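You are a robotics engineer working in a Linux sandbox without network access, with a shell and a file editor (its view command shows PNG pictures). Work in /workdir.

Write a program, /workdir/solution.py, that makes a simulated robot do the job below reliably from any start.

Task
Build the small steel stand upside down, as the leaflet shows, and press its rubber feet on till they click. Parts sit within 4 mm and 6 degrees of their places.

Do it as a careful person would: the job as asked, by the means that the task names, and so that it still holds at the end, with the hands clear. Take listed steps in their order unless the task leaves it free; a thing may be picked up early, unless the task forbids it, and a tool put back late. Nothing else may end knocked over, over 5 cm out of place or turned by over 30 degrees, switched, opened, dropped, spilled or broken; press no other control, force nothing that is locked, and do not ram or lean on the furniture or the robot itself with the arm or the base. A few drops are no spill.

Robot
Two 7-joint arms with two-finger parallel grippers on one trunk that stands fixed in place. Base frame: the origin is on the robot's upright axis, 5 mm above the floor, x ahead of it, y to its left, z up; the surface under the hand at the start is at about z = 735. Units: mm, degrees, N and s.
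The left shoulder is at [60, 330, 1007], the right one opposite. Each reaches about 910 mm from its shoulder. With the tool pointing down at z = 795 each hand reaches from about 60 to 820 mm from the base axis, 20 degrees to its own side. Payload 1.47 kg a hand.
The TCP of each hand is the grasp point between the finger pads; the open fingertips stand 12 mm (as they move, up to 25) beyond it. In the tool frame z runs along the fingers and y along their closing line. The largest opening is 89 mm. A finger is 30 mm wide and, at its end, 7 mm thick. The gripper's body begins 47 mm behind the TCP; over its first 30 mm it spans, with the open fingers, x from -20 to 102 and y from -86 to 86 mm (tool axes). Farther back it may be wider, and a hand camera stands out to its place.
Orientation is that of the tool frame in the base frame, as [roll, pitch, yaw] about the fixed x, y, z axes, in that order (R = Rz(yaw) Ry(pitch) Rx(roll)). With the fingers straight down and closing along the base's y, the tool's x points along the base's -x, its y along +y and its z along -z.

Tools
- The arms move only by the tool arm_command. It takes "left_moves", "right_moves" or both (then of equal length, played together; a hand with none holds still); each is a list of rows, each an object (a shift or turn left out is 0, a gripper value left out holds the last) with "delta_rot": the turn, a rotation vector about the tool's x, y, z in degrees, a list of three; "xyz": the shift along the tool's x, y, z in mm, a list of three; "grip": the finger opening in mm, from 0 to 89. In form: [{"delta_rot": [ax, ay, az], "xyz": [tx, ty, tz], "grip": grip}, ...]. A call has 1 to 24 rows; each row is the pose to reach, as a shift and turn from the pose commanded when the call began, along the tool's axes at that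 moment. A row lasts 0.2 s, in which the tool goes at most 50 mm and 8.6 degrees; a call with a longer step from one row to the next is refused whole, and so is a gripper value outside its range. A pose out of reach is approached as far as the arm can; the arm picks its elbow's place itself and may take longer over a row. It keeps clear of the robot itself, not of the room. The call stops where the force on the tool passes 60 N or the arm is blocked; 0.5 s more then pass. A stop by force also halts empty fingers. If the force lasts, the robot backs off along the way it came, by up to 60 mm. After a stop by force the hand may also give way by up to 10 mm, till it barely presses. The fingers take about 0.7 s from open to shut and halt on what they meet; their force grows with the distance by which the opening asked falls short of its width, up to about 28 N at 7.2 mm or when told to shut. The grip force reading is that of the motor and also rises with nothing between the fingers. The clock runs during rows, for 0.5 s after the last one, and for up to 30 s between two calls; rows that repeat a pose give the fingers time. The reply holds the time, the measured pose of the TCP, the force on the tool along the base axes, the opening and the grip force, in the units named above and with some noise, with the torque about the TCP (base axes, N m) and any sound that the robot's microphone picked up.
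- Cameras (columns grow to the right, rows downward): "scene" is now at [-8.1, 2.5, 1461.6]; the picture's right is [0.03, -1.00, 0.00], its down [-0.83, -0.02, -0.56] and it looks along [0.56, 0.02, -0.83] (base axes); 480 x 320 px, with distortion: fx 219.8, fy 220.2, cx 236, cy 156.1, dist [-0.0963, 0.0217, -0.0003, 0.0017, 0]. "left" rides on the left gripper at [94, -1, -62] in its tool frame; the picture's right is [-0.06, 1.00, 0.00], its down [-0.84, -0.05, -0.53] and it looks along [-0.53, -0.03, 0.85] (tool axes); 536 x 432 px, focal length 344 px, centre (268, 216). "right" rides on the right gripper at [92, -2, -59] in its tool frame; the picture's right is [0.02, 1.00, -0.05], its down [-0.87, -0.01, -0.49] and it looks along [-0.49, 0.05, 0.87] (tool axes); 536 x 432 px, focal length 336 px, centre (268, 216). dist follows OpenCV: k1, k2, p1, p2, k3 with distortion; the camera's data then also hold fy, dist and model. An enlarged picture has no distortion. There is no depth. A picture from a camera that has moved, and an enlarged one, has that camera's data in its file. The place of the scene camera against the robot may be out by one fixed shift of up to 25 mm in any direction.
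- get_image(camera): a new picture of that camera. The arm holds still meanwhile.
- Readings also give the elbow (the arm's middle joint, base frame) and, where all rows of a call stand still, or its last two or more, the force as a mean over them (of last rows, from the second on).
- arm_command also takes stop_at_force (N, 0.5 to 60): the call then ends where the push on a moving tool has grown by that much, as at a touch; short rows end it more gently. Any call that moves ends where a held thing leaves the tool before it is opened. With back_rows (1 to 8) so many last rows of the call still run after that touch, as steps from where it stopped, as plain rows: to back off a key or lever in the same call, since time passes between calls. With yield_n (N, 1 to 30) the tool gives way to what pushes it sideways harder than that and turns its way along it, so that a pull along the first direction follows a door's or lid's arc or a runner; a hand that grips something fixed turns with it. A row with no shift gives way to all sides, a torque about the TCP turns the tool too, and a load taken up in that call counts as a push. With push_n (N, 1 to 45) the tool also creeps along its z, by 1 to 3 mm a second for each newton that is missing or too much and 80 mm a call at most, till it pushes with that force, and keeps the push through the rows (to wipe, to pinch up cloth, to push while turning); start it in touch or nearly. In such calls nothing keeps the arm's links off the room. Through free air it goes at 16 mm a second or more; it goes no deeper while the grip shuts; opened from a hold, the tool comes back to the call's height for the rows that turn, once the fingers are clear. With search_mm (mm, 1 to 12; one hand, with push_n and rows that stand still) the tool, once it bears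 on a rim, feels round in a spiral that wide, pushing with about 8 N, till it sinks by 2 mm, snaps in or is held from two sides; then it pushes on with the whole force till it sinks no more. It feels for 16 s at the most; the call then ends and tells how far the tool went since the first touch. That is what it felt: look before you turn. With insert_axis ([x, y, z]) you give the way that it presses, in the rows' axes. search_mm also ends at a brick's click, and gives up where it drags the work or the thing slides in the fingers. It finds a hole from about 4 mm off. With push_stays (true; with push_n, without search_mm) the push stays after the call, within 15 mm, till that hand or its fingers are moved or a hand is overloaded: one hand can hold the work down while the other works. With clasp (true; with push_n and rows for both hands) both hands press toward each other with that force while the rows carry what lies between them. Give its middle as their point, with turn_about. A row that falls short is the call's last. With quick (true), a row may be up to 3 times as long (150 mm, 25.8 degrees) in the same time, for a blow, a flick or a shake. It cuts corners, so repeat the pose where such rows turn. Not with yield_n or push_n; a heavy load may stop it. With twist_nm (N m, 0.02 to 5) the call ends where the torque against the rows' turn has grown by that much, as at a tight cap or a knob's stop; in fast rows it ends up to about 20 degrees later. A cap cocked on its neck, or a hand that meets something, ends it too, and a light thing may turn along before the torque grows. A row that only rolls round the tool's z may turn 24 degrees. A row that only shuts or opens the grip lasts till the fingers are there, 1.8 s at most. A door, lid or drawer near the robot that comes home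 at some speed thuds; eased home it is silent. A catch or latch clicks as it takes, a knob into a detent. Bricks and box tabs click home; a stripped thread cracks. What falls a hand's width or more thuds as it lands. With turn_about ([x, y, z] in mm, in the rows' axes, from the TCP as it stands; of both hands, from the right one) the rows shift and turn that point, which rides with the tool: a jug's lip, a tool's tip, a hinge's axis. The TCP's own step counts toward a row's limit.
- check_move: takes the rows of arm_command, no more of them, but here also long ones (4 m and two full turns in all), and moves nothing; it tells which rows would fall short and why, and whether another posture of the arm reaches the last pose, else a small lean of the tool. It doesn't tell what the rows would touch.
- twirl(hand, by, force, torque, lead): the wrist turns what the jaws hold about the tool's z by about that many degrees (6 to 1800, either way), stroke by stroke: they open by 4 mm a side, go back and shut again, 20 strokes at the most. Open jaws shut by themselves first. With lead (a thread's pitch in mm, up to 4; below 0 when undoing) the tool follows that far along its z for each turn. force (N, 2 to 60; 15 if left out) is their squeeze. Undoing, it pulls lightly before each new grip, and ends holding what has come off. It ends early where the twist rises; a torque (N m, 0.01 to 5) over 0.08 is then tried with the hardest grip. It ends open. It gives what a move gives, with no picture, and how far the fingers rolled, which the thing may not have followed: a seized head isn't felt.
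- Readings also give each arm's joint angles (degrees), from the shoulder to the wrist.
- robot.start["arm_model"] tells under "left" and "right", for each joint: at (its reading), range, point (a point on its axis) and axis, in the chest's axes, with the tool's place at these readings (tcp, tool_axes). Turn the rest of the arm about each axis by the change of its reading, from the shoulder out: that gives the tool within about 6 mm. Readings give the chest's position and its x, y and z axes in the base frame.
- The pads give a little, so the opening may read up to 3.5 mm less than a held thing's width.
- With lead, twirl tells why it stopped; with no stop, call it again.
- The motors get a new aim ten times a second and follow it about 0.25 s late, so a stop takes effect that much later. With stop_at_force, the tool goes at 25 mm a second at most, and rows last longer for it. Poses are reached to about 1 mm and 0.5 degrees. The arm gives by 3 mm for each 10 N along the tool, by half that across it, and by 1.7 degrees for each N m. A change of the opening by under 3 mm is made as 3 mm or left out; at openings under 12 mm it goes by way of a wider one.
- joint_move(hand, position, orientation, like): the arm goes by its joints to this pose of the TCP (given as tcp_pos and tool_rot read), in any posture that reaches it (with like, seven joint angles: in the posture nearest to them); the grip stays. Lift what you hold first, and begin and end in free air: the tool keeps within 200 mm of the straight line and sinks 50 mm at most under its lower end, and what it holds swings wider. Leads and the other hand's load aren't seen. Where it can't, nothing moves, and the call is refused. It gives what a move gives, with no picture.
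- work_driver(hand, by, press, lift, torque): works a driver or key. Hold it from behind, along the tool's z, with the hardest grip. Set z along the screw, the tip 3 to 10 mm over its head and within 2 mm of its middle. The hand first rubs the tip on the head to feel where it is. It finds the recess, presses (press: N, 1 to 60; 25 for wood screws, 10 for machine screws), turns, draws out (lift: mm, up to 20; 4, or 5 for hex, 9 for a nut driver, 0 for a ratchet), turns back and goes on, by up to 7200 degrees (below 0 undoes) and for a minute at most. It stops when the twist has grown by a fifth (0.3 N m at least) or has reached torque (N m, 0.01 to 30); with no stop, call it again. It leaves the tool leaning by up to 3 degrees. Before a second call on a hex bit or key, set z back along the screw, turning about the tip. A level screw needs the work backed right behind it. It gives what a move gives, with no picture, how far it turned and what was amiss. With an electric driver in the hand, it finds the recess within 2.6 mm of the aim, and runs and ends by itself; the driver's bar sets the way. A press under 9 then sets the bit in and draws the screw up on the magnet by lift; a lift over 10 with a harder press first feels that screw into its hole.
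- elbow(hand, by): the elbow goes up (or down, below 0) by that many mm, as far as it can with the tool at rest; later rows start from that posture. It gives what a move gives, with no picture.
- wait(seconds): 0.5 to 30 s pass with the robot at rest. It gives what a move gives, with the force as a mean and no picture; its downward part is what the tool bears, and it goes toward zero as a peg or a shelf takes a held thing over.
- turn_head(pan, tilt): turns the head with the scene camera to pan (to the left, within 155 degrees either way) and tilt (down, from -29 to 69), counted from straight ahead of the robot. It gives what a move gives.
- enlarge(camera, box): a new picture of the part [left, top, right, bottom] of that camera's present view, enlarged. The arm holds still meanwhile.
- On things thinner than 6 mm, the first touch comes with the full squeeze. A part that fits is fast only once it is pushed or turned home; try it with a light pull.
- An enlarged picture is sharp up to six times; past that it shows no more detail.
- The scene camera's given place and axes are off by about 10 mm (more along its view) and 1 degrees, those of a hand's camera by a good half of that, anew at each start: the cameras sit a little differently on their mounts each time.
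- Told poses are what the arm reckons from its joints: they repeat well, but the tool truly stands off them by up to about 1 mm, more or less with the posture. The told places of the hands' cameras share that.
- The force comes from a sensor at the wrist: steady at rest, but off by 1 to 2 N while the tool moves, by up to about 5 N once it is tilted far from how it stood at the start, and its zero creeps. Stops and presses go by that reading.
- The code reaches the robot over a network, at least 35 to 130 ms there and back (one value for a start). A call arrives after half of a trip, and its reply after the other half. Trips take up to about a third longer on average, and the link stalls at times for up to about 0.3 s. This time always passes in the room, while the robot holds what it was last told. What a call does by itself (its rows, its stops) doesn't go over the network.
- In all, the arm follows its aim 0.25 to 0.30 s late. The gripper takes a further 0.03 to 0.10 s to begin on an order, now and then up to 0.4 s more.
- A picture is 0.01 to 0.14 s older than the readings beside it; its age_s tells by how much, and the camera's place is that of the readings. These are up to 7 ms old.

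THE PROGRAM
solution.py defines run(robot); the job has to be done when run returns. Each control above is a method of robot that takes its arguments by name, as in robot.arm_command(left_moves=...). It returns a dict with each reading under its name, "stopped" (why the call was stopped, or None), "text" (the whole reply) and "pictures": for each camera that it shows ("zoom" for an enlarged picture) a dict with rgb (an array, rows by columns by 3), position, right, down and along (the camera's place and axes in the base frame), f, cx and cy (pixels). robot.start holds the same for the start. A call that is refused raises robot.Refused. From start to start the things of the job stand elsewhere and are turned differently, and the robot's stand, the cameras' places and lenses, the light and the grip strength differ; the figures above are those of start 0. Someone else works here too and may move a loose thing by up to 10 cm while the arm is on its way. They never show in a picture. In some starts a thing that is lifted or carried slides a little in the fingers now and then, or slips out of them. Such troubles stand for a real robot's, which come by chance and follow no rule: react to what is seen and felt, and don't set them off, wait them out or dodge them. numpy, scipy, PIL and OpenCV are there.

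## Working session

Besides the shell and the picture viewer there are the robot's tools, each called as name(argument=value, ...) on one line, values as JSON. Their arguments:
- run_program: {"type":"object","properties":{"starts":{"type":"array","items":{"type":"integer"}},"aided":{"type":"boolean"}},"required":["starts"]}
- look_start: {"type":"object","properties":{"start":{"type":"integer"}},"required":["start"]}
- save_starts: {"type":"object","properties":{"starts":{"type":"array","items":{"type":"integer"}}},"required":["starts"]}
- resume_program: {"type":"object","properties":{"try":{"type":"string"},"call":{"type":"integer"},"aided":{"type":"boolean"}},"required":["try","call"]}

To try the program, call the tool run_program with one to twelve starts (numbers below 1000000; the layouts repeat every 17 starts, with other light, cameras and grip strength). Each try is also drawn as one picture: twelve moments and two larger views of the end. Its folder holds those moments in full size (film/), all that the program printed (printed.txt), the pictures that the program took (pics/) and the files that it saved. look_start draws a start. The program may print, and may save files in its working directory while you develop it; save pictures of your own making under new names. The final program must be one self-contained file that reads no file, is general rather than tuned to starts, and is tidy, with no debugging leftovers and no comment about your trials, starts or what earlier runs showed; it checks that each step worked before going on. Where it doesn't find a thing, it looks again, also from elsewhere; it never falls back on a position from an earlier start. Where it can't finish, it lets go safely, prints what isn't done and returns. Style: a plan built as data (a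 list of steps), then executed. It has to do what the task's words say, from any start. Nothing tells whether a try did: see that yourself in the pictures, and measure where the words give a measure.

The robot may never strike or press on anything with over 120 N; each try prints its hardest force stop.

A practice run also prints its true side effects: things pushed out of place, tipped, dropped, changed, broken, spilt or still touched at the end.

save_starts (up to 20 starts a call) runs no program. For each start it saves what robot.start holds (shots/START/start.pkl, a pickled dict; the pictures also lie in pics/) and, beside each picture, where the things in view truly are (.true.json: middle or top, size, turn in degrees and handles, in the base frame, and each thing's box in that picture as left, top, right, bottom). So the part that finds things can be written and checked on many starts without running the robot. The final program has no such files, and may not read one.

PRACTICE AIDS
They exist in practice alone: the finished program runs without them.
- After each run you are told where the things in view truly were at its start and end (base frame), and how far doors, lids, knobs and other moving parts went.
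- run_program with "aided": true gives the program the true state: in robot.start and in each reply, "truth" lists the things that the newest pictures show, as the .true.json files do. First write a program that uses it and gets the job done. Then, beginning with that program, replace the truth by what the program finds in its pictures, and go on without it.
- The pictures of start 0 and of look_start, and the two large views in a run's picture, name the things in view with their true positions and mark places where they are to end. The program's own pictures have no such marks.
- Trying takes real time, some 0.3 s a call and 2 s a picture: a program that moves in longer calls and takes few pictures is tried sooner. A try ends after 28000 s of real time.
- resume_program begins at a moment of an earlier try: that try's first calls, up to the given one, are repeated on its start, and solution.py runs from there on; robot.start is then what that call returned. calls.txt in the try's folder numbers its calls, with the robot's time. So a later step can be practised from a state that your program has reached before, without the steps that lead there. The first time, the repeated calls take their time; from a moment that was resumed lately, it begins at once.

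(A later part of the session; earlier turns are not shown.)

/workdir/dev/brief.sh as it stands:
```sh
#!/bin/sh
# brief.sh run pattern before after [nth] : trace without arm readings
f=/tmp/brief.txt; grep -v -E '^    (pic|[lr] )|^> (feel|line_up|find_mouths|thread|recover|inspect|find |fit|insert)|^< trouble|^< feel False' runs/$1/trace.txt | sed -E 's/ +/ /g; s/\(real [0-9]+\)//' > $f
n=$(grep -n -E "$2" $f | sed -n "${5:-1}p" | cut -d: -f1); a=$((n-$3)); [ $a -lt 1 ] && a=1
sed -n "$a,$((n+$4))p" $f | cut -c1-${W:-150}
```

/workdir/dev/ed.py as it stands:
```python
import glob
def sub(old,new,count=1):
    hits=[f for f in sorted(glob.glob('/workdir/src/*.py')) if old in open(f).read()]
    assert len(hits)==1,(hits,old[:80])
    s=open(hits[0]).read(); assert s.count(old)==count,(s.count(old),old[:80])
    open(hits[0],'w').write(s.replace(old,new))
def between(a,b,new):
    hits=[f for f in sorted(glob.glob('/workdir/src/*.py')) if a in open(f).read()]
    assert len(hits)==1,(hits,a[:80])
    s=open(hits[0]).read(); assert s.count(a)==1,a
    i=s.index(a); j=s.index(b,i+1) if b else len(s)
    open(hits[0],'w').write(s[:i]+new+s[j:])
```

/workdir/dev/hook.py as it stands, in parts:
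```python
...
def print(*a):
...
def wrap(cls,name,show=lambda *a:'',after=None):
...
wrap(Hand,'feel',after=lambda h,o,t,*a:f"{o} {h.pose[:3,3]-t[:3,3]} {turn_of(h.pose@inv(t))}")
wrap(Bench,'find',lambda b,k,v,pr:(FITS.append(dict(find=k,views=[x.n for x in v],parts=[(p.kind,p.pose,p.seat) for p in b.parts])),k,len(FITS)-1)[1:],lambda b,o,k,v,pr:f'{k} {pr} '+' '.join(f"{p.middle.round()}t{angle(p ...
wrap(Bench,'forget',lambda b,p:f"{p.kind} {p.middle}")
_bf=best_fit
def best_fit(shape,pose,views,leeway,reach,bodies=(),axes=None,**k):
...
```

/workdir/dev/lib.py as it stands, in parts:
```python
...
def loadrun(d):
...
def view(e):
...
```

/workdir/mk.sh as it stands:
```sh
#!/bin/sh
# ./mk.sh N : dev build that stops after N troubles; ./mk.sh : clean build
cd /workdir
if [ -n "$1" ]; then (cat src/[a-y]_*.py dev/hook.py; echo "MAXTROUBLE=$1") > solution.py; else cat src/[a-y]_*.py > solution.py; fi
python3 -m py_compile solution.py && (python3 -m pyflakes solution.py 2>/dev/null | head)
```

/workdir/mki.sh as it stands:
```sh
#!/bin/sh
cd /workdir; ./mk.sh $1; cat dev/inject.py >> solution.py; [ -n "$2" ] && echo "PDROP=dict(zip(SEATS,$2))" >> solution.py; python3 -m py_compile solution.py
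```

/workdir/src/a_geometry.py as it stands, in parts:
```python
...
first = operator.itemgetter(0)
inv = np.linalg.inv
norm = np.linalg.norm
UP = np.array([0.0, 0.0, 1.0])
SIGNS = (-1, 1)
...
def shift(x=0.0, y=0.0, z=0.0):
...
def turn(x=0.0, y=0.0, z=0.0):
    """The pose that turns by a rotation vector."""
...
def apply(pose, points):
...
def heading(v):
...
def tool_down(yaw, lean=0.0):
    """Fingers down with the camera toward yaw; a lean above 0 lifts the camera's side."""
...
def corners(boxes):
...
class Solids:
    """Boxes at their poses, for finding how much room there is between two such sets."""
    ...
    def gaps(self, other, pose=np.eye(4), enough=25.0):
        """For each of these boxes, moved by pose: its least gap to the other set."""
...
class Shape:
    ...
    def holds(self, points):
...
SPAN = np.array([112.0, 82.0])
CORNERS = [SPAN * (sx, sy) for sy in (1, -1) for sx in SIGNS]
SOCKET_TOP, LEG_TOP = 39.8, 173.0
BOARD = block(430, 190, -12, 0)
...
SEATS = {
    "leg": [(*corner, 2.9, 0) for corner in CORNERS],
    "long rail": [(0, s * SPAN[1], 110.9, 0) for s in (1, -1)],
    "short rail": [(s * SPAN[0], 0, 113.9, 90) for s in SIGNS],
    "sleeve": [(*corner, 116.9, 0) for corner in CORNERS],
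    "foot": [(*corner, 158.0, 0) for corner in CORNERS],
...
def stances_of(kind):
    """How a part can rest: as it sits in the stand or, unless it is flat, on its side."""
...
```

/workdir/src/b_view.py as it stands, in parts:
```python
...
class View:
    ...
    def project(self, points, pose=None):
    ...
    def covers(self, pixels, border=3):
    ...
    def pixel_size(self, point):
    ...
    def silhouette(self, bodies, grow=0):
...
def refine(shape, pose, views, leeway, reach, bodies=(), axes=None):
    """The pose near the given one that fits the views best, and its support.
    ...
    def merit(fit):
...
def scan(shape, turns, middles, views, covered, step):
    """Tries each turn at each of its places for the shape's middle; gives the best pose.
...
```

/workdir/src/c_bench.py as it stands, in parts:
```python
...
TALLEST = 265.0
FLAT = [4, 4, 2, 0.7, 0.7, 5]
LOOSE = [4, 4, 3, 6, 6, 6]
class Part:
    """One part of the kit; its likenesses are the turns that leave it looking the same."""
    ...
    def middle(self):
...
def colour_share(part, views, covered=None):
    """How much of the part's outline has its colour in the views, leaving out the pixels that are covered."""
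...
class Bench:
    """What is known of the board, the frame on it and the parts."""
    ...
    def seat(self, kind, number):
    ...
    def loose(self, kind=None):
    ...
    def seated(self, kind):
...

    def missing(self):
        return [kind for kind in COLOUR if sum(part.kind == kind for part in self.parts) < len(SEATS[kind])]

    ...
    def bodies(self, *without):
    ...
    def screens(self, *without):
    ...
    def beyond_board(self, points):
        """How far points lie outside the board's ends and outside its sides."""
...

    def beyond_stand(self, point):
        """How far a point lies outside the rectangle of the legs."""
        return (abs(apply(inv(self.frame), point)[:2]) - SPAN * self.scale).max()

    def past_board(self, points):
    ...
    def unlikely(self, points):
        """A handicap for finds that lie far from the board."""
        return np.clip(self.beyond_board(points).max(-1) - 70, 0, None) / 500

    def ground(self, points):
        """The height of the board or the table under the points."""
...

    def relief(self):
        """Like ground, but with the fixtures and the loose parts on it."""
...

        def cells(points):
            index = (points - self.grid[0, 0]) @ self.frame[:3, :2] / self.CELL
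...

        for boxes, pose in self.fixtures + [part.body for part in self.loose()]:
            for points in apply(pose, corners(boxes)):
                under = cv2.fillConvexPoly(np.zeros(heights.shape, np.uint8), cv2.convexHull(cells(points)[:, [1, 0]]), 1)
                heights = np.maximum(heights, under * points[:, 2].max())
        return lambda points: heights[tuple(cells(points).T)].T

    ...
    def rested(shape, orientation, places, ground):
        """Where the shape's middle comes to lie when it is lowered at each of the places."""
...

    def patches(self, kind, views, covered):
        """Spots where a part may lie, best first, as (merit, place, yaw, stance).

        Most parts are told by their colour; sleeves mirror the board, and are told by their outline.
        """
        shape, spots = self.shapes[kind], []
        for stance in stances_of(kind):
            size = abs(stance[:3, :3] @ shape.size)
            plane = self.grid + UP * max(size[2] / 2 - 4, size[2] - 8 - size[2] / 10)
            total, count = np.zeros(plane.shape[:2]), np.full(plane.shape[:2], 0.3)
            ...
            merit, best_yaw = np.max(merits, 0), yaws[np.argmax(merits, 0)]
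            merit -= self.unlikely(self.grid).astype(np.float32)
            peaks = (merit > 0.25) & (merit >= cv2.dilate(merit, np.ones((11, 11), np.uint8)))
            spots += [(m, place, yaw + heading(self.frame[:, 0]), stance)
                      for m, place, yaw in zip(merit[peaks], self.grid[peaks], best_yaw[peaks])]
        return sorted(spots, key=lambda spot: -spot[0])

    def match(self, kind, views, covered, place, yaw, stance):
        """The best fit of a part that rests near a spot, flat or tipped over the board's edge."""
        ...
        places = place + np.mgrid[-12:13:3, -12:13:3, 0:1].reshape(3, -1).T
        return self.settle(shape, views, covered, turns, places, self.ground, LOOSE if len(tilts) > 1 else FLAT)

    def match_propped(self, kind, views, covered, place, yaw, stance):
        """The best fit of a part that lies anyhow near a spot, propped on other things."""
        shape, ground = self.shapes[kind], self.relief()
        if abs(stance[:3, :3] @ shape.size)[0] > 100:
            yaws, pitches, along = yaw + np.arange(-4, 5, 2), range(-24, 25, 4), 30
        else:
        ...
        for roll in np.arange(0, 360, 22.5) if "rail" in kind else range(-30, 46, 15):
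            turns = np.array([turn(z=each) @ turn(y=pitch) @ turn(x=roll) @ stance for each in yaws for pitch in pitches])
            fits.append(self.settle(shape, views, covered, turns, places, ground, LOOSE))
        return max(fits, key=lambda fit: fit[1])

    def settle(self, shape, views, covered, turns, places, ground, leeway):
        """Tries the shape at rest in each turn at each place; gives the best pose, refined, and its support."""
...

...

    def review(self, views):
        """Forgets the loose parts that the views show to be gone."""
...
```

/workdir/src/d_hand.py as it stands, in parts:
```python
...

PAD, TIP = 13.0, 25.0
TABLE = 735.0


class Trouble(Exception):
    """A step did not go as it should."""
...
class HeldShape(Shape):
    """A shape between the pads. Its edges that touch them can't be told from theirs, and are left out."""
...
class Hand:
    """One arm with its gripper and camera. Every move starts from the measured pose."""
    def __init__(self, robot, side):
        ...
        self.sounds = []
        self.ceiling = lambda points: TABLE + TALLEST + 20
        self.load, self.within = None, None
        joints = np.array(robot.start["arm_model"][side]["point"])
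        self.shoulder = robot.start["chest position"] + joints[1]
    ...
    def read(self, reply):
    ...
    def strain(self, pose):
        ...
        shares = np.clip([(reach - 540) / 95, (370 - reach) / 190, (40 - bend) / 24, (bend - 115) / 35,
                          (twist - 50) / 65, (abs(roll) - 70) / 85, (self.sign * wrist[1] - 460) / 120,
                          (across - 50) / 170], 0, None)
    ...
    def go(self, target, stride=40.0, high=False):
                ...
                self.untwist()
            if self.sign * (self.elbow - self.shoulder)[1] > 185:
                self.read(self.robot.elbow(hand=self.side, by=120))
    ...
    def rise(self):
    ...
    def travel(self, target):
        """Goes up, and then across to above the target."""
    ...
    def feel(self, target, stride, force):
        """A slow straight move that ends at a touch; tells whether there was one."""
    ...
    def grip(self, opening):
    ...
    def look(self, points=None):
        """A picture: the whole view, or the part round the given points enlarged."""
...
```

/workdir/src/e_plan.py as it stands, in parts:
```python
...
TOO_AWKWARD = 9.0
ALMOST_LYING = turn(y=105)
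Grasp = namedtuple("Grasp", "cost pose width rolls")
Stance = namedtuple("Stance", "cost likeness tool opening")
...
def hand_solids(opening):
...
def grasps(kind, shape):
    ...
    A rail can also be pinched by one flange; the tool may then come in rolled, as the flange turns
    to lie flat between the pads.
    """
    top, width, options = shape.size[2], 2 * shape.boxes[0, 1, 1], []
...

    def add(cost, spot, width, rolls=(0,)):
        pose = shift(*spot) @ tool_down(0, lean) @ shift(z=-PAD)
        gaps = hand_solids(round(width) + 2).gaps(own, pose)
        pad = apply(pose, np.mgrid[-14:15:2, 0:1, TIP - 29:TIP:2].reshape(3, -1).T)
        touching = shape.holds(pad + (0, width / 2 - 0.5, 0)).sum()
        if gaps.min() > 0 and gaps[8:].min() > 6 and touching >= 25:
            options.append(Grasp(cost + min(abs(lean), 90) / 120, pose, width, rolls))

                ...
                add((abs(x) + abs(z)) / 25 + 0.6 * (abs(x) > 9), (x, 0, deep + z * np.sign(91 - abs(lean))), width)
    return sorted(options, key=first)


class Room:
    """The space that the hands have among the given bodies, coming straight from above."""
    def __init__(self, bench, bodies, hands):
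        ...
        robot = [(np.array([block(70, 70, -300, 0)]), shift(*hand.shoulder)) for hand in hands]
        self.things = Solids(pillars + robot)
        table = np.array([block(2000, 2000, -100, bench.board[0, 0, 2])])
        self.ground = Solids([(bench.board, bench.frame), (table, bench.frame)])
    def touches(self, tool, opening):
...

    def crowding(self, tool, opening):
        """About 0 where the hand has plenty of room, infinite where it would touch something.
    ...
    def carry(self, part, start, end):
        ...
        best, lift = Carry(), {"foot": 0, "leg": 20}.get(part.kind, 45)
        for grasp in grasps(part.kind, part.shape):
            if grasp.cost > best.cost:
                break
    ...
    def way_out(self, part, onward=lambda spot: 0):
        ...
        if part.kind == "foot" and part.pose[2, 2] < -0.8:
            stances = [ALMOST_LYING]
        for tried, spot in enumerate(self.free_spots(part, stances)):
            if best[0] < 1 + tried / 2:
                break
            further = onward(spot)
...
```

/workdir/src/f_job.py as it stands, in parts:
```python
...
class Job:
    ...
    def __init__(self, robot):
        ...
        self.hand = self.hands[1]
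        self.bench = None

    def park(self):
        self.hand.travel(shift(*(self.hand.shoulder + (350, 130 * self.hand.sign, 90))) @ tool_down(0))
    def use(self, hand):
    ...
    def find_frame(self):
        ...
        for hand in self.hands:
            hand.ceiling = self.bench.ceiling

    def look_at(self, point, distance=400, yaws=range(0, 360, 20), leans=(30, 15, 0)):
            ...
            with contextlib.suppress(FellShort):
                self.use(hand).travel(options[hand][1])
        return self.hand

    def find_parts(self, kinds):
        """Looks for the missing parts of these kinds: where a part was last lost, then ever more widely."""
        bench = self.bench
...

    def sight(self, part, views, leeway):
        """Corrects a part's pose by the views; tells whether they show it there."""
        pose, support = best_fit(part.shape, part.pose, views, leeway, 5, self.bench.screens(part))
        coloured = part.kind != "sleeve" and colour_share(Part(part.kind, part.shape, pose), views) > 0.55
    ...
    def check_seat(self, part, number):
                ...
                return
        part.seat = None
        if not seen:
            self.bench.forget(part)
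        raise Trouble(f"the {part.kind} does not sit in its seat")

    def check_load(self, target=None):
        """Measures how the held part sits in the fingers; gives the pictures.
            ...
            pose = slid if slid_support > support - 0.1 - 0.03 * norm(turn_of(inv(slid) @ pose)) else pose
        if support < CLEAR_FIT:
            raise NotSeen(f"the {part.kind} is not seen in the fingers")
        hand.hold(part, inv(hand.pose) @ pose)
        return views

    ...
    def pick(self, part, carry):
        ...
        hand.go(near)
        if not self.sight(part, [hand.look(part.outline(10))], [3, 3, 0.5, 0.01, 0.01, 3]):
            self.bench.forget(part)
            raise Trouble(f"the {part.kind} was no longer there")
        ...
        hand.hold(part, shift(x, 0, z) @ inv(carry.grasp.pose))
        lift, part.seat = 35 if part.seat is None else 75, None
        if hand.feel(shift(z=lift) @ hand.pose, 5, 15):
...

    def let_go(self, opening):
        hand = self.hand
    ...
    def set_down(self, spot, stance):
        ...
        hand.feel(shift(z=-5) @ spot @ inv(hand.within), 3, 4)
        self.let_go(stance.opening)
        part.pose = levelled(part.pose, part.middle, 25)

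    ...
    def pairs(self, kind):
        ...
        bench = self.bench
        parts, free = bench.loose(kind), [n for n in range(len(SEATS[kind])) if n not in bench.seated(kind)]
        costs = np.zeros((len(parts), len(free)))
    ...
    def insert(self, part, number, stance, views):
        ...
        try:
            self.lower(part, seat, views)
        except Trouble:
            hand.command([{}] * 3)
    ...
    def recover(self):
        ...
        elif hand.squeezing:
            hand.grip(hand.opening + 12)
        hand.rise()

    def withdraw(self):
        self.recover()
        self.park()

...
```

View /tmp/m.png

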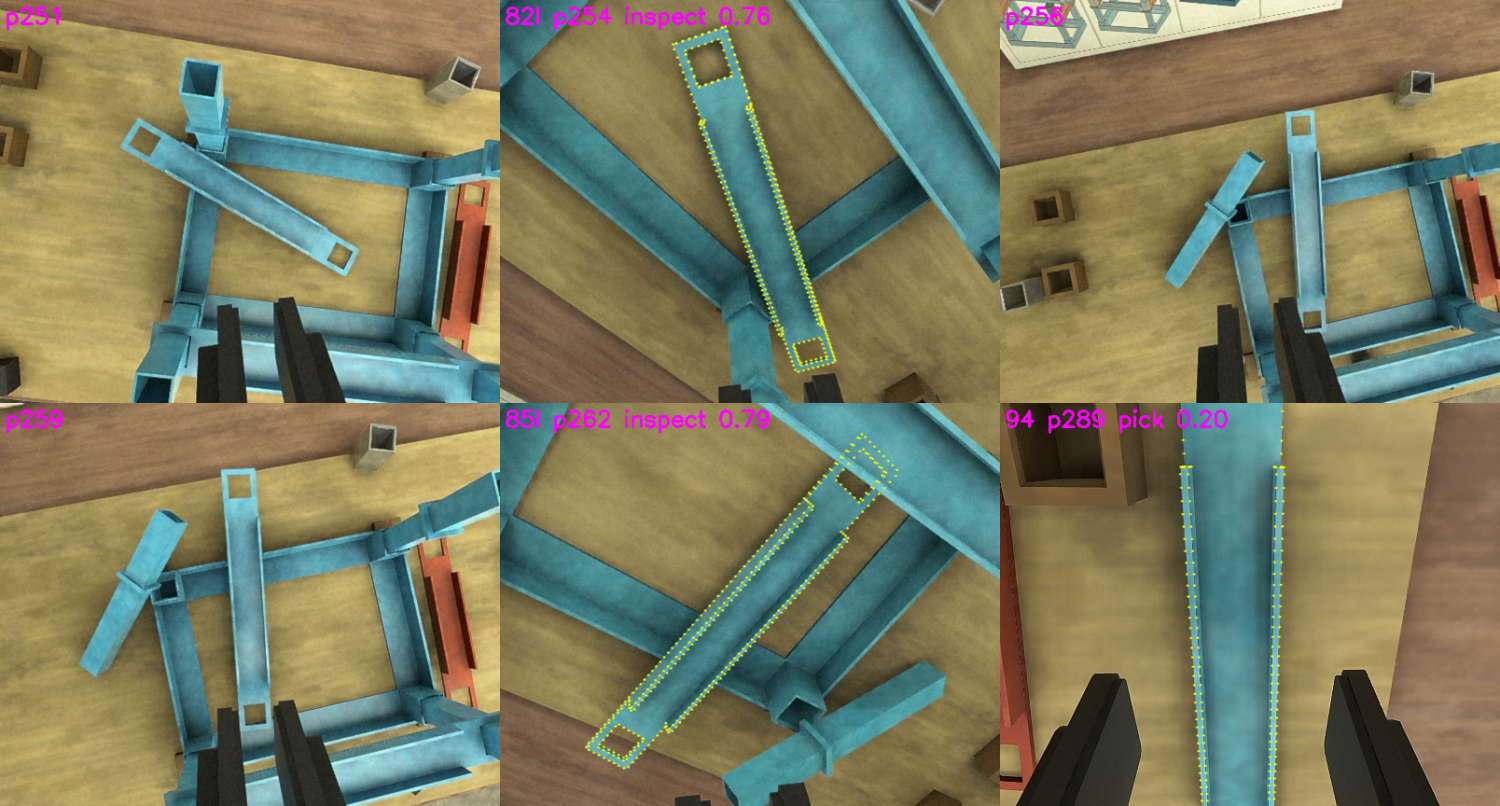

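```bash
cd /workdir && cp -r src dev/src_v2 && python3 - <<'E'
exec(open('dev/ed.py').read())
# --- bench: both ways round, raised levels, hints
between('''    def relief(self):''','''        def cells(points):''','''    def relief(self, floor):
        """Like ground, but with the fixtures, the loose parts and the stand up to that floor on it."""
        heights = self.ground(self.grid)
        bearing = [part.body for part in self.parts if part.seat is None or part.outline(0)[..., 2].max() < floor + 15]

''')
sub('''        for boxes, pose in self.fixtures + [part.body for part in self.loose()]:
            for points in apply(pose, corners(boxes)):
                under = cv2.fillConvexPoly(np.zeros(heights.shape, np.uint8), cv2.convexHull(cells(points)[:, [1, 0]]), 1)
''','''        for boxes, pose in self.fixtures + bearing:
            for points in apply(pose, corners(boxes)):
                outline = cv2.convexHull(cells(points)[:, [1, 0]])
                under = cv2.fillConvexPoly(np.zeros(heights.shape, np.uint8), outline, 1)
''')
sub('''    def patches(self, kind, views, covered):
        """Spots where a part may lie, best first, as (merit, place, yaw, stance).
''','''    def patches(self, kind, views, covered, height):
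        """Spots where a part may lie at that height over the board, best first, as (merit, place, yaw, stance).
''')
sub('''        shape, spots = self.shapes[kind], []
        for stance in stances_of(kind):
            size = abs(stance[:3, :3] @ shape.size)
            plane = self.grid + UP''','''        shape, floor, spots = self.shapes[kind], self.grid + height * UP, []
        for stance in stances_of(kind):
            size = abs(stance[:3, :3] @ shape.size)
            plane = floor + UP''')
sub('''            merit -= self.unlikely(self.grid).astype(np.float32)''','''            merit -= self.unlikely(floor).astype(np.float32)''')
sub('''zip(merit[peaks], self.grid[peaks], best_yaw[peaks])''','''zip(merit[peaks], floor[peaks], best_yaw[peaks])''')
sub('''        """A handicap for finds that lie far from the board."""
        return np.clip(self.beyond_board(points).max(-1) - 70, 0, None) / 500
''','''        """A handicap for finds that lie far from the board, or in mid-air."""
        afloat = (points[..., 2] > self.level + 50) & (self.beyond_stand(points) > 25)
        return np.clip(self.beyond_board(points).max(-1) - 70, 0, None) / 500 + afloat
''')
sub('''    def beyond_stand(self, point):
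        """How far a point lies outside the rectangle of the legs."""
        return (abs(apply(inv(self.frame), point)[:2]) - SPAN * self.scale).max()
''','''    def beyond_stand(self, points):
        """How far points lie outside the rectangle of the legs."""
        return (abs(apply(inv(self.frame), points)[..., :2]) - SPAN * self.scale).max(-1)
''')
sub('''        return self.settle(shape, views, covered, turns, places, self.ground, LOOSE if len(tilts) > 1 else FLAT)
''','''        flat = len(tilts) == 1 and (kind != "leg" or length == width)
        return self.settle(kind, views, covered, turns, places, self.ground, FLAT if flat else LOOSE)
''')
sub('''        shape, ground = self.shapes[kind], self.relief()
''','''        shape, ground = self.shapes[kind], self.relief(place[2])
''')
sub('''            turns = np.array([turn(z=each) @ turn(y=pitch) @ turn(x=roll) @ stance for each in yaws for pitch in pitches])
            fits.append(self.settle(shape, views, covered, turns, places, ground, LOOSE))
''','''            turns = [turn(z=each) @ turn(y=pitch) @ turn(x=roll) @ stance for each in yaws for pitch in pitches]
            fits.append(self.settle(kind, views, covered, np.array(turns), places, ground, LOOSE))
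''')
between('''    def settle(self, shape''','''    def review(''','''    def settle(self, kind, views, covered, turns, places, ground, leeway):
        """Tries a part at rest in each turn at each place; gives the best pose, refined, and its support."""
        shape, place = self.shapes[kind], places.mean(0)
        middles = np.array([self.rested(shape, each, places, ground) for each in turns])
        near = [k for k, view in enumerate(views)
                if view.covers(view.project(place), -shape.radius / view.pixel_size(place))]
        views, covered = [views[k] for k in near], [covered[k] for k in near]
        pose = scan(shape, turns, middles, views, covered, 3.0)
        ways_round = [pose, pose @ shape.flip] if abs(pose[2, 2]) < 0.7 else [pose]
        return max((refine(shape, each, views, leeway, 3.5, self.screens()) for each in ways_round), key=second)

    def find(self, kind, views, propped):
        """Takes note of the new parts of this kind that the views show; gives the places that remain in doubt."""
        covered = [view.silhouette([*self.bodies(), view.fingers], 2) for view in views]
        spots = [(covered, *spot) for spot in self.patches(kind, views, covered, 0)[:6 if propped else 30]]
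        for bearer, height in ("long rail", RAIL_TOP), ("leg", LEG_TOP):
            if propped and self.seated(bearer):
                alike = [part.body for part in self.parts if part.kind == kind]
                masks = [view.silhouette([*alike, self.fixtures[0], view.fingers], 2) for view in views]
                spots += [(masks, *spot) for spot in self.patches(kind, views, masks, height * self.scale)[:2]]
        finds, doubts = [], []
        for masks, merit, *spot in spots:
            pose, support = self.match(kind, views, covered, *spot)
            if propped:
                other, other_support = self.match_propped(kind, views, masks, *spot)
                if other_support - 0.08 > support:
                    pose, support = other, other_support - 0.08
            part = Part(kind, self.shapes[kind], pose)
            support -= 0.1 * sum(norm(place - part.middle) < 10 for place in self.vacated[-3:])
            clear = support > (0.33 if propped else 0.45) and support + merit > 0.85
            (finds if clear and colour_share(part, views, masks) > 0.55 else doubts).append((support + merit / 2, part))
        for _, part in sorted(finds, key=first, reverse=True):
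            rivals = [other.hull for other in self.parts if other.kind == kind or other.seat is None]
            apart = min(Solids([part.hull]).gaps(Solids(self.fixtures[:1] + rivals))[0] + 6,
                        Solids([part.body]).gaps(Solids(self.bodies()[:1] + self.bodies()[3:])).min() + 3)
            if kind in self.missing() and apart > 0:
                self.parts.append(part)
        return [part.middle for _, part in sorted(doubts, key=first, reverse=True)]

''')
sub('''SOCKET_TOP, LEG_TOP = 39.8, 173.0''','''SOCKET_TOP, RAIL_TOP, LEG_TOP = 39.8, 124.0, 173.0''')
sub('''        return max(fits, key=lambda fit: fit[1])''','''        return max(fits, key=second)''')
E
grep -n "first" src/a_geometry.py; sed -n 1,30p src/a_geometry.py
```

```text
19:first = operator.itemgetter(0)
"""Builds the small steel stand upside down and presses its rubber feet on.

Every part is a known set of boxes. Its pose is found by laying the edges of those boxes on
the edges in the hand cameras' pictures, and every grasp is checked against the same boxes.
Poses are 4 x 4 matrices in the base frame; units are mm, degrees and N.
"""
import contextlib
import copy
import functools
import itertools
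import operator
from collections import namedtuple

import cv2
import numpy as np
from scipy.optimize import linear_sum_assignment
from scipy.spatial.transform import Rotation

first = operator.itemgetter(0)
inv = np.linalg.inv
norm = np.linalg.norm
UP = np.array([0.0, 0.0, 1.0])
SIGNS = (-1, 1)


# ---------------------------------------------------------------------------- geometry

def unit(v):
    return v / np.maximum(norm(v, axis=-1, keepdims=True), 1e-9)
```

```bash
cd /workdir && python3 - <<'E'
exec(open('dev/ed.py').read())
sub('''first = operator.itemgetter(0)
''','''first, second = operator.itemgetter(0), operator.itemgetter(1)
''')
sub('''range(-24, 25, 4), 30''','''range(-36, 37, 4), 30''')
between('''    def find(self, kind''','''    def review(''','''    def plain_fits(self, kind, views, covered):
        """Parts that may rest on the board or the table, as (merit, pose, support)."""
        for merit, *spot in self.patches(kind, views, covered, 0)[:30]:
            yield merit, *self.match(kind, views, covered, *spot)

    def odd_fits(self, kind, views, covered):
        """Like plain_fits, for parts that are propped on other things."""
        for merit, *spot in self.patches(kind, views, covered, 0)[:6]:
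            pose, support = self.match_propped(kind, views, covered, *spot)
            yield merit, *max(self.match(kind, views, covered, *spot), (pose, support - 0.08), key=second)

    def high_fits(self, kind, views, covered):
        """Like plain_fits, for parts that have fallen into a seat or onto the stand."""
        for number in self.free_seats(kind):
            yield 0.4, *refine(self.shapes[kind], self.seat(kind, number), views, LOOSE, 3.5, self.screens())
        for bearer, height in ("long rail", RAIL_TOP), ("leg", LEG_TOP):
            for merit, *spot in self.patches(kind, views, covered, height * self.scale)[:2 * bool(self.seated(bearer))]:
                yield merit, *self.match_propped(kind, views, covered, *spot)

    def find(self, kind, views, fits):
        """Takes note of the new parts of this kind that the views show; gives the places that remain in doubt."""
        known = [part for part in self.parts if part.kind == kind or part.seat is None or fits != self.high_fits]
        covered = [view.silhouette([*self.fixtures, *(part.body for part in known), view.fingers], 2) for view in views]
        finds, doubts = [], []
        for merit, pose, support in fits(kind, views, covered):
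            part = Part(kind, self.shapes[kind], pose)
            support -= 0.1 * sum(norm(place - part.middle) < 10 for place in self.vacated[-3:])
            if colour_share(part, views, covered) > 0.55:
                clear = support > (0.33 if fits == self.odd_fits else 0.45) and support + merit > 0.85
                (finds if clear else doubts).append((support + merit / 2, part))
        for _, part in sorted(finds, key=first, reverse=True):
            others = Solids(self.fixtures[:1] + [other.hull for other in known])
            if kind in self.missing() and Solids([part.hull]).gaps(others)[0] > -6:
                self.parts.append(part)
                known.append(part)
        return [(score, part.middle) for score, part in doubts]

''')
sub('''    def missing(self):''','''    def free_seats(self, kind):
        return [number for number in range(len(SEATS[kind])) if number not in self.seated(kind)]

    def missing(self):''')
sub('''bench.loose(kind), [n for n in range(len(SEATS[kind])) if n not in bench.seated(kind)]''','''bench.loose(kind), bench.free_seats(kind)''')
between('''    def find_parts(self''','''    def sight(self''','''    def search(self, kinds, points, distance=400):
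        """If parts of these kinds are missing, looks at the points; gives the places in doubt, likeliest first."""
        bench, doubts = self.bench, []
        if set(kinds) & set(bench.missing()):
            views = [self.look_at(point, distance).look() for point in points]
            bench.review(views)
            for fits in bench.plain_fits, bench.odd_fits, bench.high_fits:
                for kind in bench.missing():
                    doubts += bench.find(kind, views, fits)
        return [place for _, place in sorted(doubts, key=first, reverse=True)]

    def find_parts(self, kinds):
        """Looks for the missing parts of these kinds: where a part was last lost, then ever more widely."""
        def around(point, reach):
            return [point + apply(turn(z=yaw), (reach, 0, 0)) for yaw in (60, 180, 300)]

        bench = self.bench
        sweeps = [[apply(bench.frame, (x * self.hand.sign, y, 0))
                   for k, x in enumerate(columns) for y in (rows[::-1] if k % 2 else rows)]
                  for columns, rows in ((range(-400, 401, 160), (-80, 100)), (range(-480, 481, 160), (-150, 10, 150)))]
        if bench.vacated:
            sweeps.insert(0, around(np.array([*bench.vacated[-1][:2], bench.level]), 70))
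        for sweep in sweeps:
            doubts = self.search(kinds, sweep)
            for _ in range(2):
                if doubts:
                    self.search(kinds, around(doubts[0], 45), 300)
                    doubts = [place for place in doubts if norm(place - doubts[0]) > 80]

''')
sub('''                self.use(hand).travel(options[hand][1])
        return self.hand
''','''                self.use(hand).travel(options[hand][1])
        if self.hand.opening < WIDE_OPEN - 5:
            self.hand.grip(WIDE_OPEN)
        return self.hand
''')
sub('''PAD, TIP = 13.0, 25.0
''','''PAD, TIP = 13.0, 25.0
WIDE_OPEN = 85.0
''')
sub('''    def sight(self, part, views, leeway):
        """Corrects a part's pose by the views; tells whether they show it there."""
        pose, support = best_fit(part.shape, part.pose''','''    def sight(self, part, views, leeway, shape=None):
        """Corrects a part's pose by the views; tells whether they show it there."""
        pose, support = best_fit(shape or part.shape, part.pose''')
sub('''        if not self.sight(part, [hand.look(part.outline(10))], [3, 3, 0.5, 0.01, 0.01, 3]):
''','''        close_up = HeldShape(part.shape, inv(stance.tool)) if part.shape.radius > 50 else None
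        if not self.sight(part, [hand.look(part.outline(10))], [3, 3, 0.5, 0.01, 0.01, 3], close_up):
''')
between('''        lift, part.seat = 35 if''','''    def let_go(''','''        part.seat = None
        for step in self.room(part).way_up(part, hand):
            if hand.feel(shift(*step) @ hand.pose, 5, 15):
                raise Trouble(f"the {part.kind} did not come up freely")

''')
between('''        try:
            self.lower(part, seat, views)''','''        self.let_go(stance.opening)
        part.pose = seat''','''        self.lower(part, seat, views)
''')
# --- room
sub('''        self.things = Solids(pillars + robot)
''','''        self.bodies, self.things = Solids(bodies), Solids(pillars + robot)
''')
sub('''    def crowding(self''','''    def blocks(self, part, offsets):
        """Whether the part would run into something at any of these shifts."""
        solid = Solids([part.body])
        return any(solid.gaps(self.bodies, shift(*offset)).min() < -2.5 for offset in offsets)

    def way_up(self, part, hand):
        """The steps that lift a gripped part clear and, where it lies under a collar or a rail, draw it aside."""
        lift = UP * (35 if part.pose[2, 3] < self.bench.level + 60 else 75)
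        solid, best = Solids([part.body]), (-np.inf, [lift])
        for reach, yaw in [(0, 0), *itertools.product((10, 20, 35, 50, 70), range(0, 360, 30))]:
            aside = apply(turn(z=yaw), (reach, 0, 0))
            way = [lift + share * aside for share in (0.25, 0.5, 0.75, 1) if reach]
            if best[0] < 3 - reach / 100 and not self.blocks(part, way):
                gap = min(solid.gaps(self.things, shift(*(lift + aside))).min(), 3)
                if not any(self.touches(shift(*offset) @ hand.pose, round(hand.opening)) for offset in way):
                    best = max(best, (max(gap, -1) - reach / 100, [lift, aside] if reach else [lift]), key=first)
        return best[1]

    def crowding(self''')
sub('''        for grasp in grasps(part.kind, part.shape):
''','''        buried = start is part.pose and self.blocks(part, np.outer((8, 16, 24, 32), UP))
        for grasp in () if buried else grasps(part.kind, part.shape):
''')
sub('''    def add(cost, spot, width, rolls=(0,)):
        pose = shift(*spot) @ tool_down(0, lean) @ shift(z=-PAD)
        gaps = hand_solids(round(width) + 2).gaps(own, pose)
        pad = apply(pose, np.mgrid[-14:15:2, 0:1, TIP - 29:TIP:2].reshape(3, -1).T)
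        touching = shape.holds(pad + (0, width / 2 - 0.5, 0)).sum()
        if gaps.min() > 0 and gaps[8:].min() > 6 and touching >= 25:
''','''    def add(cost, spot, width, rolls=(0,), across=0):
        pose = shift(*spot) @ turn(x=90 * across) @ tool_down(0, lean) @ shift(z=-PAD)
        gaps = hand_solids(round(width) + 2).gaps(own, pose)
        pad = np.mgrid[-14:15:2, 0:1, TIP - 29:TIP:2].reshape(3, -1).T + (0, 0.5 - width / 2, 0)
        if gaps.min() > 0 and gaps[8:].min() > 6 and (across or shape.holds(apply(pose, pad)).sum() >= 25):
''')
sub('''    return sorted(options, key=first)


class Room''','''        if kind != "leg" and abs(lean) <= 30:
            for x, s in itertools.product((0, -9, 9), SIGNS if "rail" in kind else (1,)):
                add(2 + abs(x) / 25, (x, -s * (hang - 1), top / 2), top, across=s)
    return sorted(options, key=first)


class Room''')
sub('''    to lie flat between the pads.
''','''    to lie flat between the pads. A part that lies on its side can be taken across its height.
''')
sub('''            stances = [ALMOST_LYING]
''','''            stances = [ALMOST_LYING]
        elif "rail" in part.kind and abs(part.pose[2, 1]) > 0.8:
            stances = [ALMOST_FLAT]
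''')
sub('''ALMOST_LYING = turn(y=105)
''','''ALMOST_LYING, ALMOST_FLAT = turn(y=105), turn(x=55)
''')
# --- legs that are gone
sub('''            if support < CLEAR_FIT:
                raise Trouble("the end of a leg is not to be seen")
''','''            if support < CLEAR_FIT:
                self.doubted = leg
                raise Trouble("the end of a leg is not to be seen")
''')
sub('''        self.bench = None

    def park''','''        self.bench, self.doubted = None, None

    def park''')
sub('''            hand.grip(hand.opening + 12)
        hand.rise()
''','''            hand.grip(hand.opening + 12)
        hand.rise()
        leg, self.doubted = self.doubted, None
        if leg:
            self.check_seat(leg, leg.seat)
''')
# --- walls
sub('''        self.ceiling = lambda points: TABLE + TALLEST + 20
''','''        self.ceiling = lambda points: TABLE + TALLEST + 20
        self.beyond_board = lambda point: (abs(point[1]) - BOARD[1][0], 0)
''')
sub('''(abs(roll) - 70) / 85, (self.sign * wrist[1] - 460) / 120,''','''(abs(roll) - 70) / 85, (self.beyond_board(wrist)[0] - 30) / 120,''')
sub('''            hand.ceiling = self.bench.ceiling
''','''            hand.ceiling, hand.beyond_board = self.bench.ceiling, self.bench.beyond_board
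''')
sub('''(self.elbow - self.shoulder)[1] > 185''','''(self.elbow - self.shoulder)[1] > 135''')
s=open('dev/hook.py').read()
s=s.replace("f'{k} {pr} '","f'{k} {pr.__name__} '")
s=s.replace("wrap(Bench,'forget'","wrap(Room,'way_up',after=lambda r,o,*a:o)\nwrap(Bench,'forget'")
open('dev/hook.py','w').write(s)
E
sed -i 's/|find |fit|insert)/|find |fit|insert|way_up)/' dev/brief.sh; ./mk.sh; python3 dev/findshow.py 024_start68,38,401,252,759 024_start70,21,603,121,773 | grep sup; cat dev/t9.py | head -50
```

```text
from lib import *
class Rb: pass
D=loadrun('../runs/017_start17');B=Bench(D['F'],D['s'])
f=[f for f in D['fits'] if 'find' in f][-1]
for k,p,s in f['parts']: q=Part(k,B.shapes[k],p);q.seat=s;B.parts.append(q)
V=[view(D['log'][n]) for n in f['views']];t=time.time();B.find('foot',V,True);p=B.parts[-1];print(p.middle,p.pose[:3,2],time.time()-t)
print({k:len(grasps(k,B.shapes[k])) for k in SEATS})
r=Rb();r.start=pickle.load(open('../shots/17/start.pkl','rb'));H=[Hand(r,'left'),Hand(r,'right')]
def sc(c): return f"{c.cost:.1f} {c.hand.side[0]} l{heading([-c.grasp.pose[2,2],c.grasp.pose[0,2]]):.0f} {(c.grasp.pose@shift(z=PAD))[:3,3].round()}" if c and c.hand else 'NONE'
p.pose=levelled(p.pose,p.middle,9)
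if p.pose[2,2]>0:p.pose=p.pose@p.shape.flip
R=Room(B,B.bodies(p),H);S=B.seat('foot',2);t=time.time();print(sc(R.carry(p,p.pose,S)),time.time()-t);d=R.detour(p,S,R);print(d[0],sc(d[1]),sc(R.carry(p,d[2],S)),time.time()-t)
B.parts=[]
for x,y,yaw in (230,-50,0),(230,-50,90),(230,-50,200),(230,-50,270),(-330,-80,150),(0,0,20):
    p=Part('leg',B.shapes['leg'],B.frame@shift(x,y,12)@turn(z=yaw)@turn(y=90)@shift(*-B.shapes['leg'].middle));R=Room(B,B.bodies(p),H);S=B.seat('leg',1 if x>0 else 0);t=time.time();c=R.carry(p,p.pose,S);d=R.detour(p,S,R);print(sc(c),'|',round(d[0],1),sc(d[1]),round(time.time()-t))Traceback (most recent call last):
  File "/workdir/dev/findshow.py", line 25, in <module>
    for i,(merit,*spot) in enumerate(B.patches(kind,views,covered)[:8]):
                                     ~~~~~~~~~^^^^^^^^^^^^^^^^^^^^
TypeError: Bench.patches() missing 1 required positional argument: 'height'
```

```bash
cd /workdir && sed -i 's/B.patches(kind,views,covered)\[:8\]/B.patches(kind,views,covered,0)[:8]/' dev/findshow.py && python3 dev/findshow.py 024_start68,38,401,252,759 024_start70,21,603,121,773 | grep sup; cat > dev/t18.py <<'E'
from findshow import *
class Rb: pass
r=Rb();r.start=pickle.load(open('../shots/17/start.pkl','rb'));H=[Hand(r,'left'),Hand(r,'right')]
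def sc(c): return f"{c.cost:.1f} {c.hand.side[0]} w{c.grasp.width:.0f} l{heading([-c.grasp.pose[2,2],c.grasp.pose[0,2]]):.0f} {(c.grasp.pose@shift(z=PAD))[:3,3].round()}" if c and c.hand else 'NONE'
def case(run_,n):
    D=loadrun('../runs/'+run_);B=Bench(D['F'],D['s']);f=D['fits'][n]
    for h in H: h.ceiling,h.beyond_board=B.ceiling,B.beyond_board
    return B,Part(f['kind'],B.shapes[f['kind']],f['out'][0]),Room(B,f['bodies'][:-1],H)
if __name__=='__main__':
    B,p,R=case('024_start73',171);print({k:len(grasps(k,B.shapes[k])) for k in SEATS})
    t=time.time();S=B.seat('foot',1);d=R.detour(p,S,R);print(sc(R.carry(p,p.pose,S)),d[0],sc(d[1]),time.time()-t)
    for n in 82,85:
        B,p,R=case('024_start72',n);c=R.carry(p,p.pose,B.seat('long rail',0));print(sc(c))
        if c.hand: c.hand.pose=p.pose@c.pick.likeness@c.pick.tool;c.hand.opening=32;t=time.time();print(R.way_up(p,c.hand),time.time()-t)
    B,p,R=case('024_start72',93)
    for s in 90,-90:
        p.pose=B.frame@shift(230,-50,16)@turn(z=70)@turn(x=s)@shift(*-p.shape.middle);t=time.time();d=R.way_out(p);print('side',d[0],sc(d[1]),R.detour(p,B.seat('long rail',0),R)[0],time.time()-t)
    D=loadrun('../runs/023_start60')
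    for n,f in enumerate(D['fits']):
        if f.get('tag')=='pick' and f['kind']!='leg':
            B,p,R=case('023_start60',n);print(p.kind,p.middle.round(),[sc(R.carry(p,p.pose,B.seat(p.kind,k))) for k in range(2)])
E
cd dev && python3 t18.py
```

```text
0 merit 0.70 at [398. 252. 747.] yaw -30 up 0 d 3 | sup 0.75 col 0.89 err 3 0.2s | sup 0.75 col 0.89 err 3 1.7s
4 merit 0.26 at [440. 259. 747.] yaw -24 up 1 d 39 | sup 0.03 col 0.20 err 74 0.1s | sup 0.24 col 0.42 err 68 0.9s
0 merit 0.39 at [605. 151. 755.] yaw -33 up 1 d 30 | sup 0.08 col 0.19 err 66 0.1s | sup 0.25 col 0.65 err 52 1.0s
1 merit 0.39 at [601. 119. 755.] yaw 33 up 0 d 3 | sup 0.77 col 0.89 err 3 0.1s | sup 0.80 col 0.88 err 3 1.7s
{'leg': 228, 'long rail': 173, 'short rail': 174, 'sleeve': 210, 'foot': 359}
NONE 3.8728100337600657 2.1 r w20 l-90 [  0. -14.  10.] 6.144374132156372
0.9 l w32 l0 [27.  0. 14.]
[array([ 0.,  0., 35.]), array([-5.  ,  8.66,  0.  ])] 0.009296655654907227
1.4 r w32 l0 [-13.   0.  14.]
[array([ 0.,  0., 35.]), array([20.,  0.,  0.])] 0.024726390838623047
side inf NONE inf 3.043994903564453
side inf NONE inf 3.060237169265747
short rail [735. -73. 766.] ['1.9 r w30 l20 [10.  0. 18.]', '1.5 r w30 l-10 [10.  0. 16.]']
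long rail [613. 134. 766.] ['2.1 r w30 l10 [20.  0. 16.]', '0.5 l w30 l10 [20.  0. 16.]']
long rail [628. 198. 766.] ['3.5 l w30 l-10 [40.  0. 16.]', '0.5 l w30 l0 [20.  0. 14.]']
long rail [655. 178. 766.] ['3.2 l w30 l20 [ 0.  0. 18.]', '0.2 l w30 l0 [20.  0. 14.]']
short rail [ 502. -333.  766.] ['1.1 r w30 l0 [10.  0. 14.]', '0.1 r w30 l0 [10.  0. 14.]']
short rail [ 588. -258.  766.] ['1.0 r w30 l0 [10.  0. 14.]', '0.0 r w30 l0 [10.  0. 14.]']
short rail [ 472. -483.  762.] ['1.8 r w30 l-10 [10.  0. 16.]', '0.9 r w30 l0 [10.  0. 14.]']
sleeve [ 610. -420.  778.] ['1.5 r w25 l30 [ 0.  0. 29.]', '0.7 r w25 l15 [ 0.  0. 29.]']
sleeve [ 719. -394.  777.] ['1.2 r w25 l30 [ 0.  0. 29.]', '0.7 r w25 l15 [ 0.  0. 29.]']
sleeve [723. 330. 777.] ['0.9 l w25 l15 [ 0.  0. 29.]', '2.8 l w25 l45 [-9.  0. 32.]']
sleeve [602. 409. 766.] ['1.6 l w25 l-15 [ 0.  0. 29.]', '2.2 l w25 l45 [-9.  0. 32.]']
foot [579. 290. 768.] ['0.3 l w26 l15 [ 0.  0. 19.]', '1.7 l w26 l30 [ 0.  0. 21.]']
foot [674. 327. 767.] ['0.2 l w26 l15 [ 0.  0. 19.]', '1.5 l w26 l30 [ 0.  0. 21.]']
foot [423. -53. 767.] ['0.9 l w26 l-15 [ 0.  0. 19.]', '0.3 r w26 l-30 [ 0.  0. 21.]']
foot [ 414. -237.  769.] ['1.0 r w26 l-30 [ 0.  0. 21.]', '0.3 r w26 l-30 [ 0.  0. 21.]']
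```

```bash
cd /workdir && sed -i 's/turn(y=105), turn(x=55)/turn(y=105), turn(x=68)/' src/e_plan.py && cd dev && python3 t18.py | grep side; cd ..; ./mki.sh 22
```

```text
side inf NONE inf 3.355905294418335
side inf NONE inf 3.3314990997314453
```

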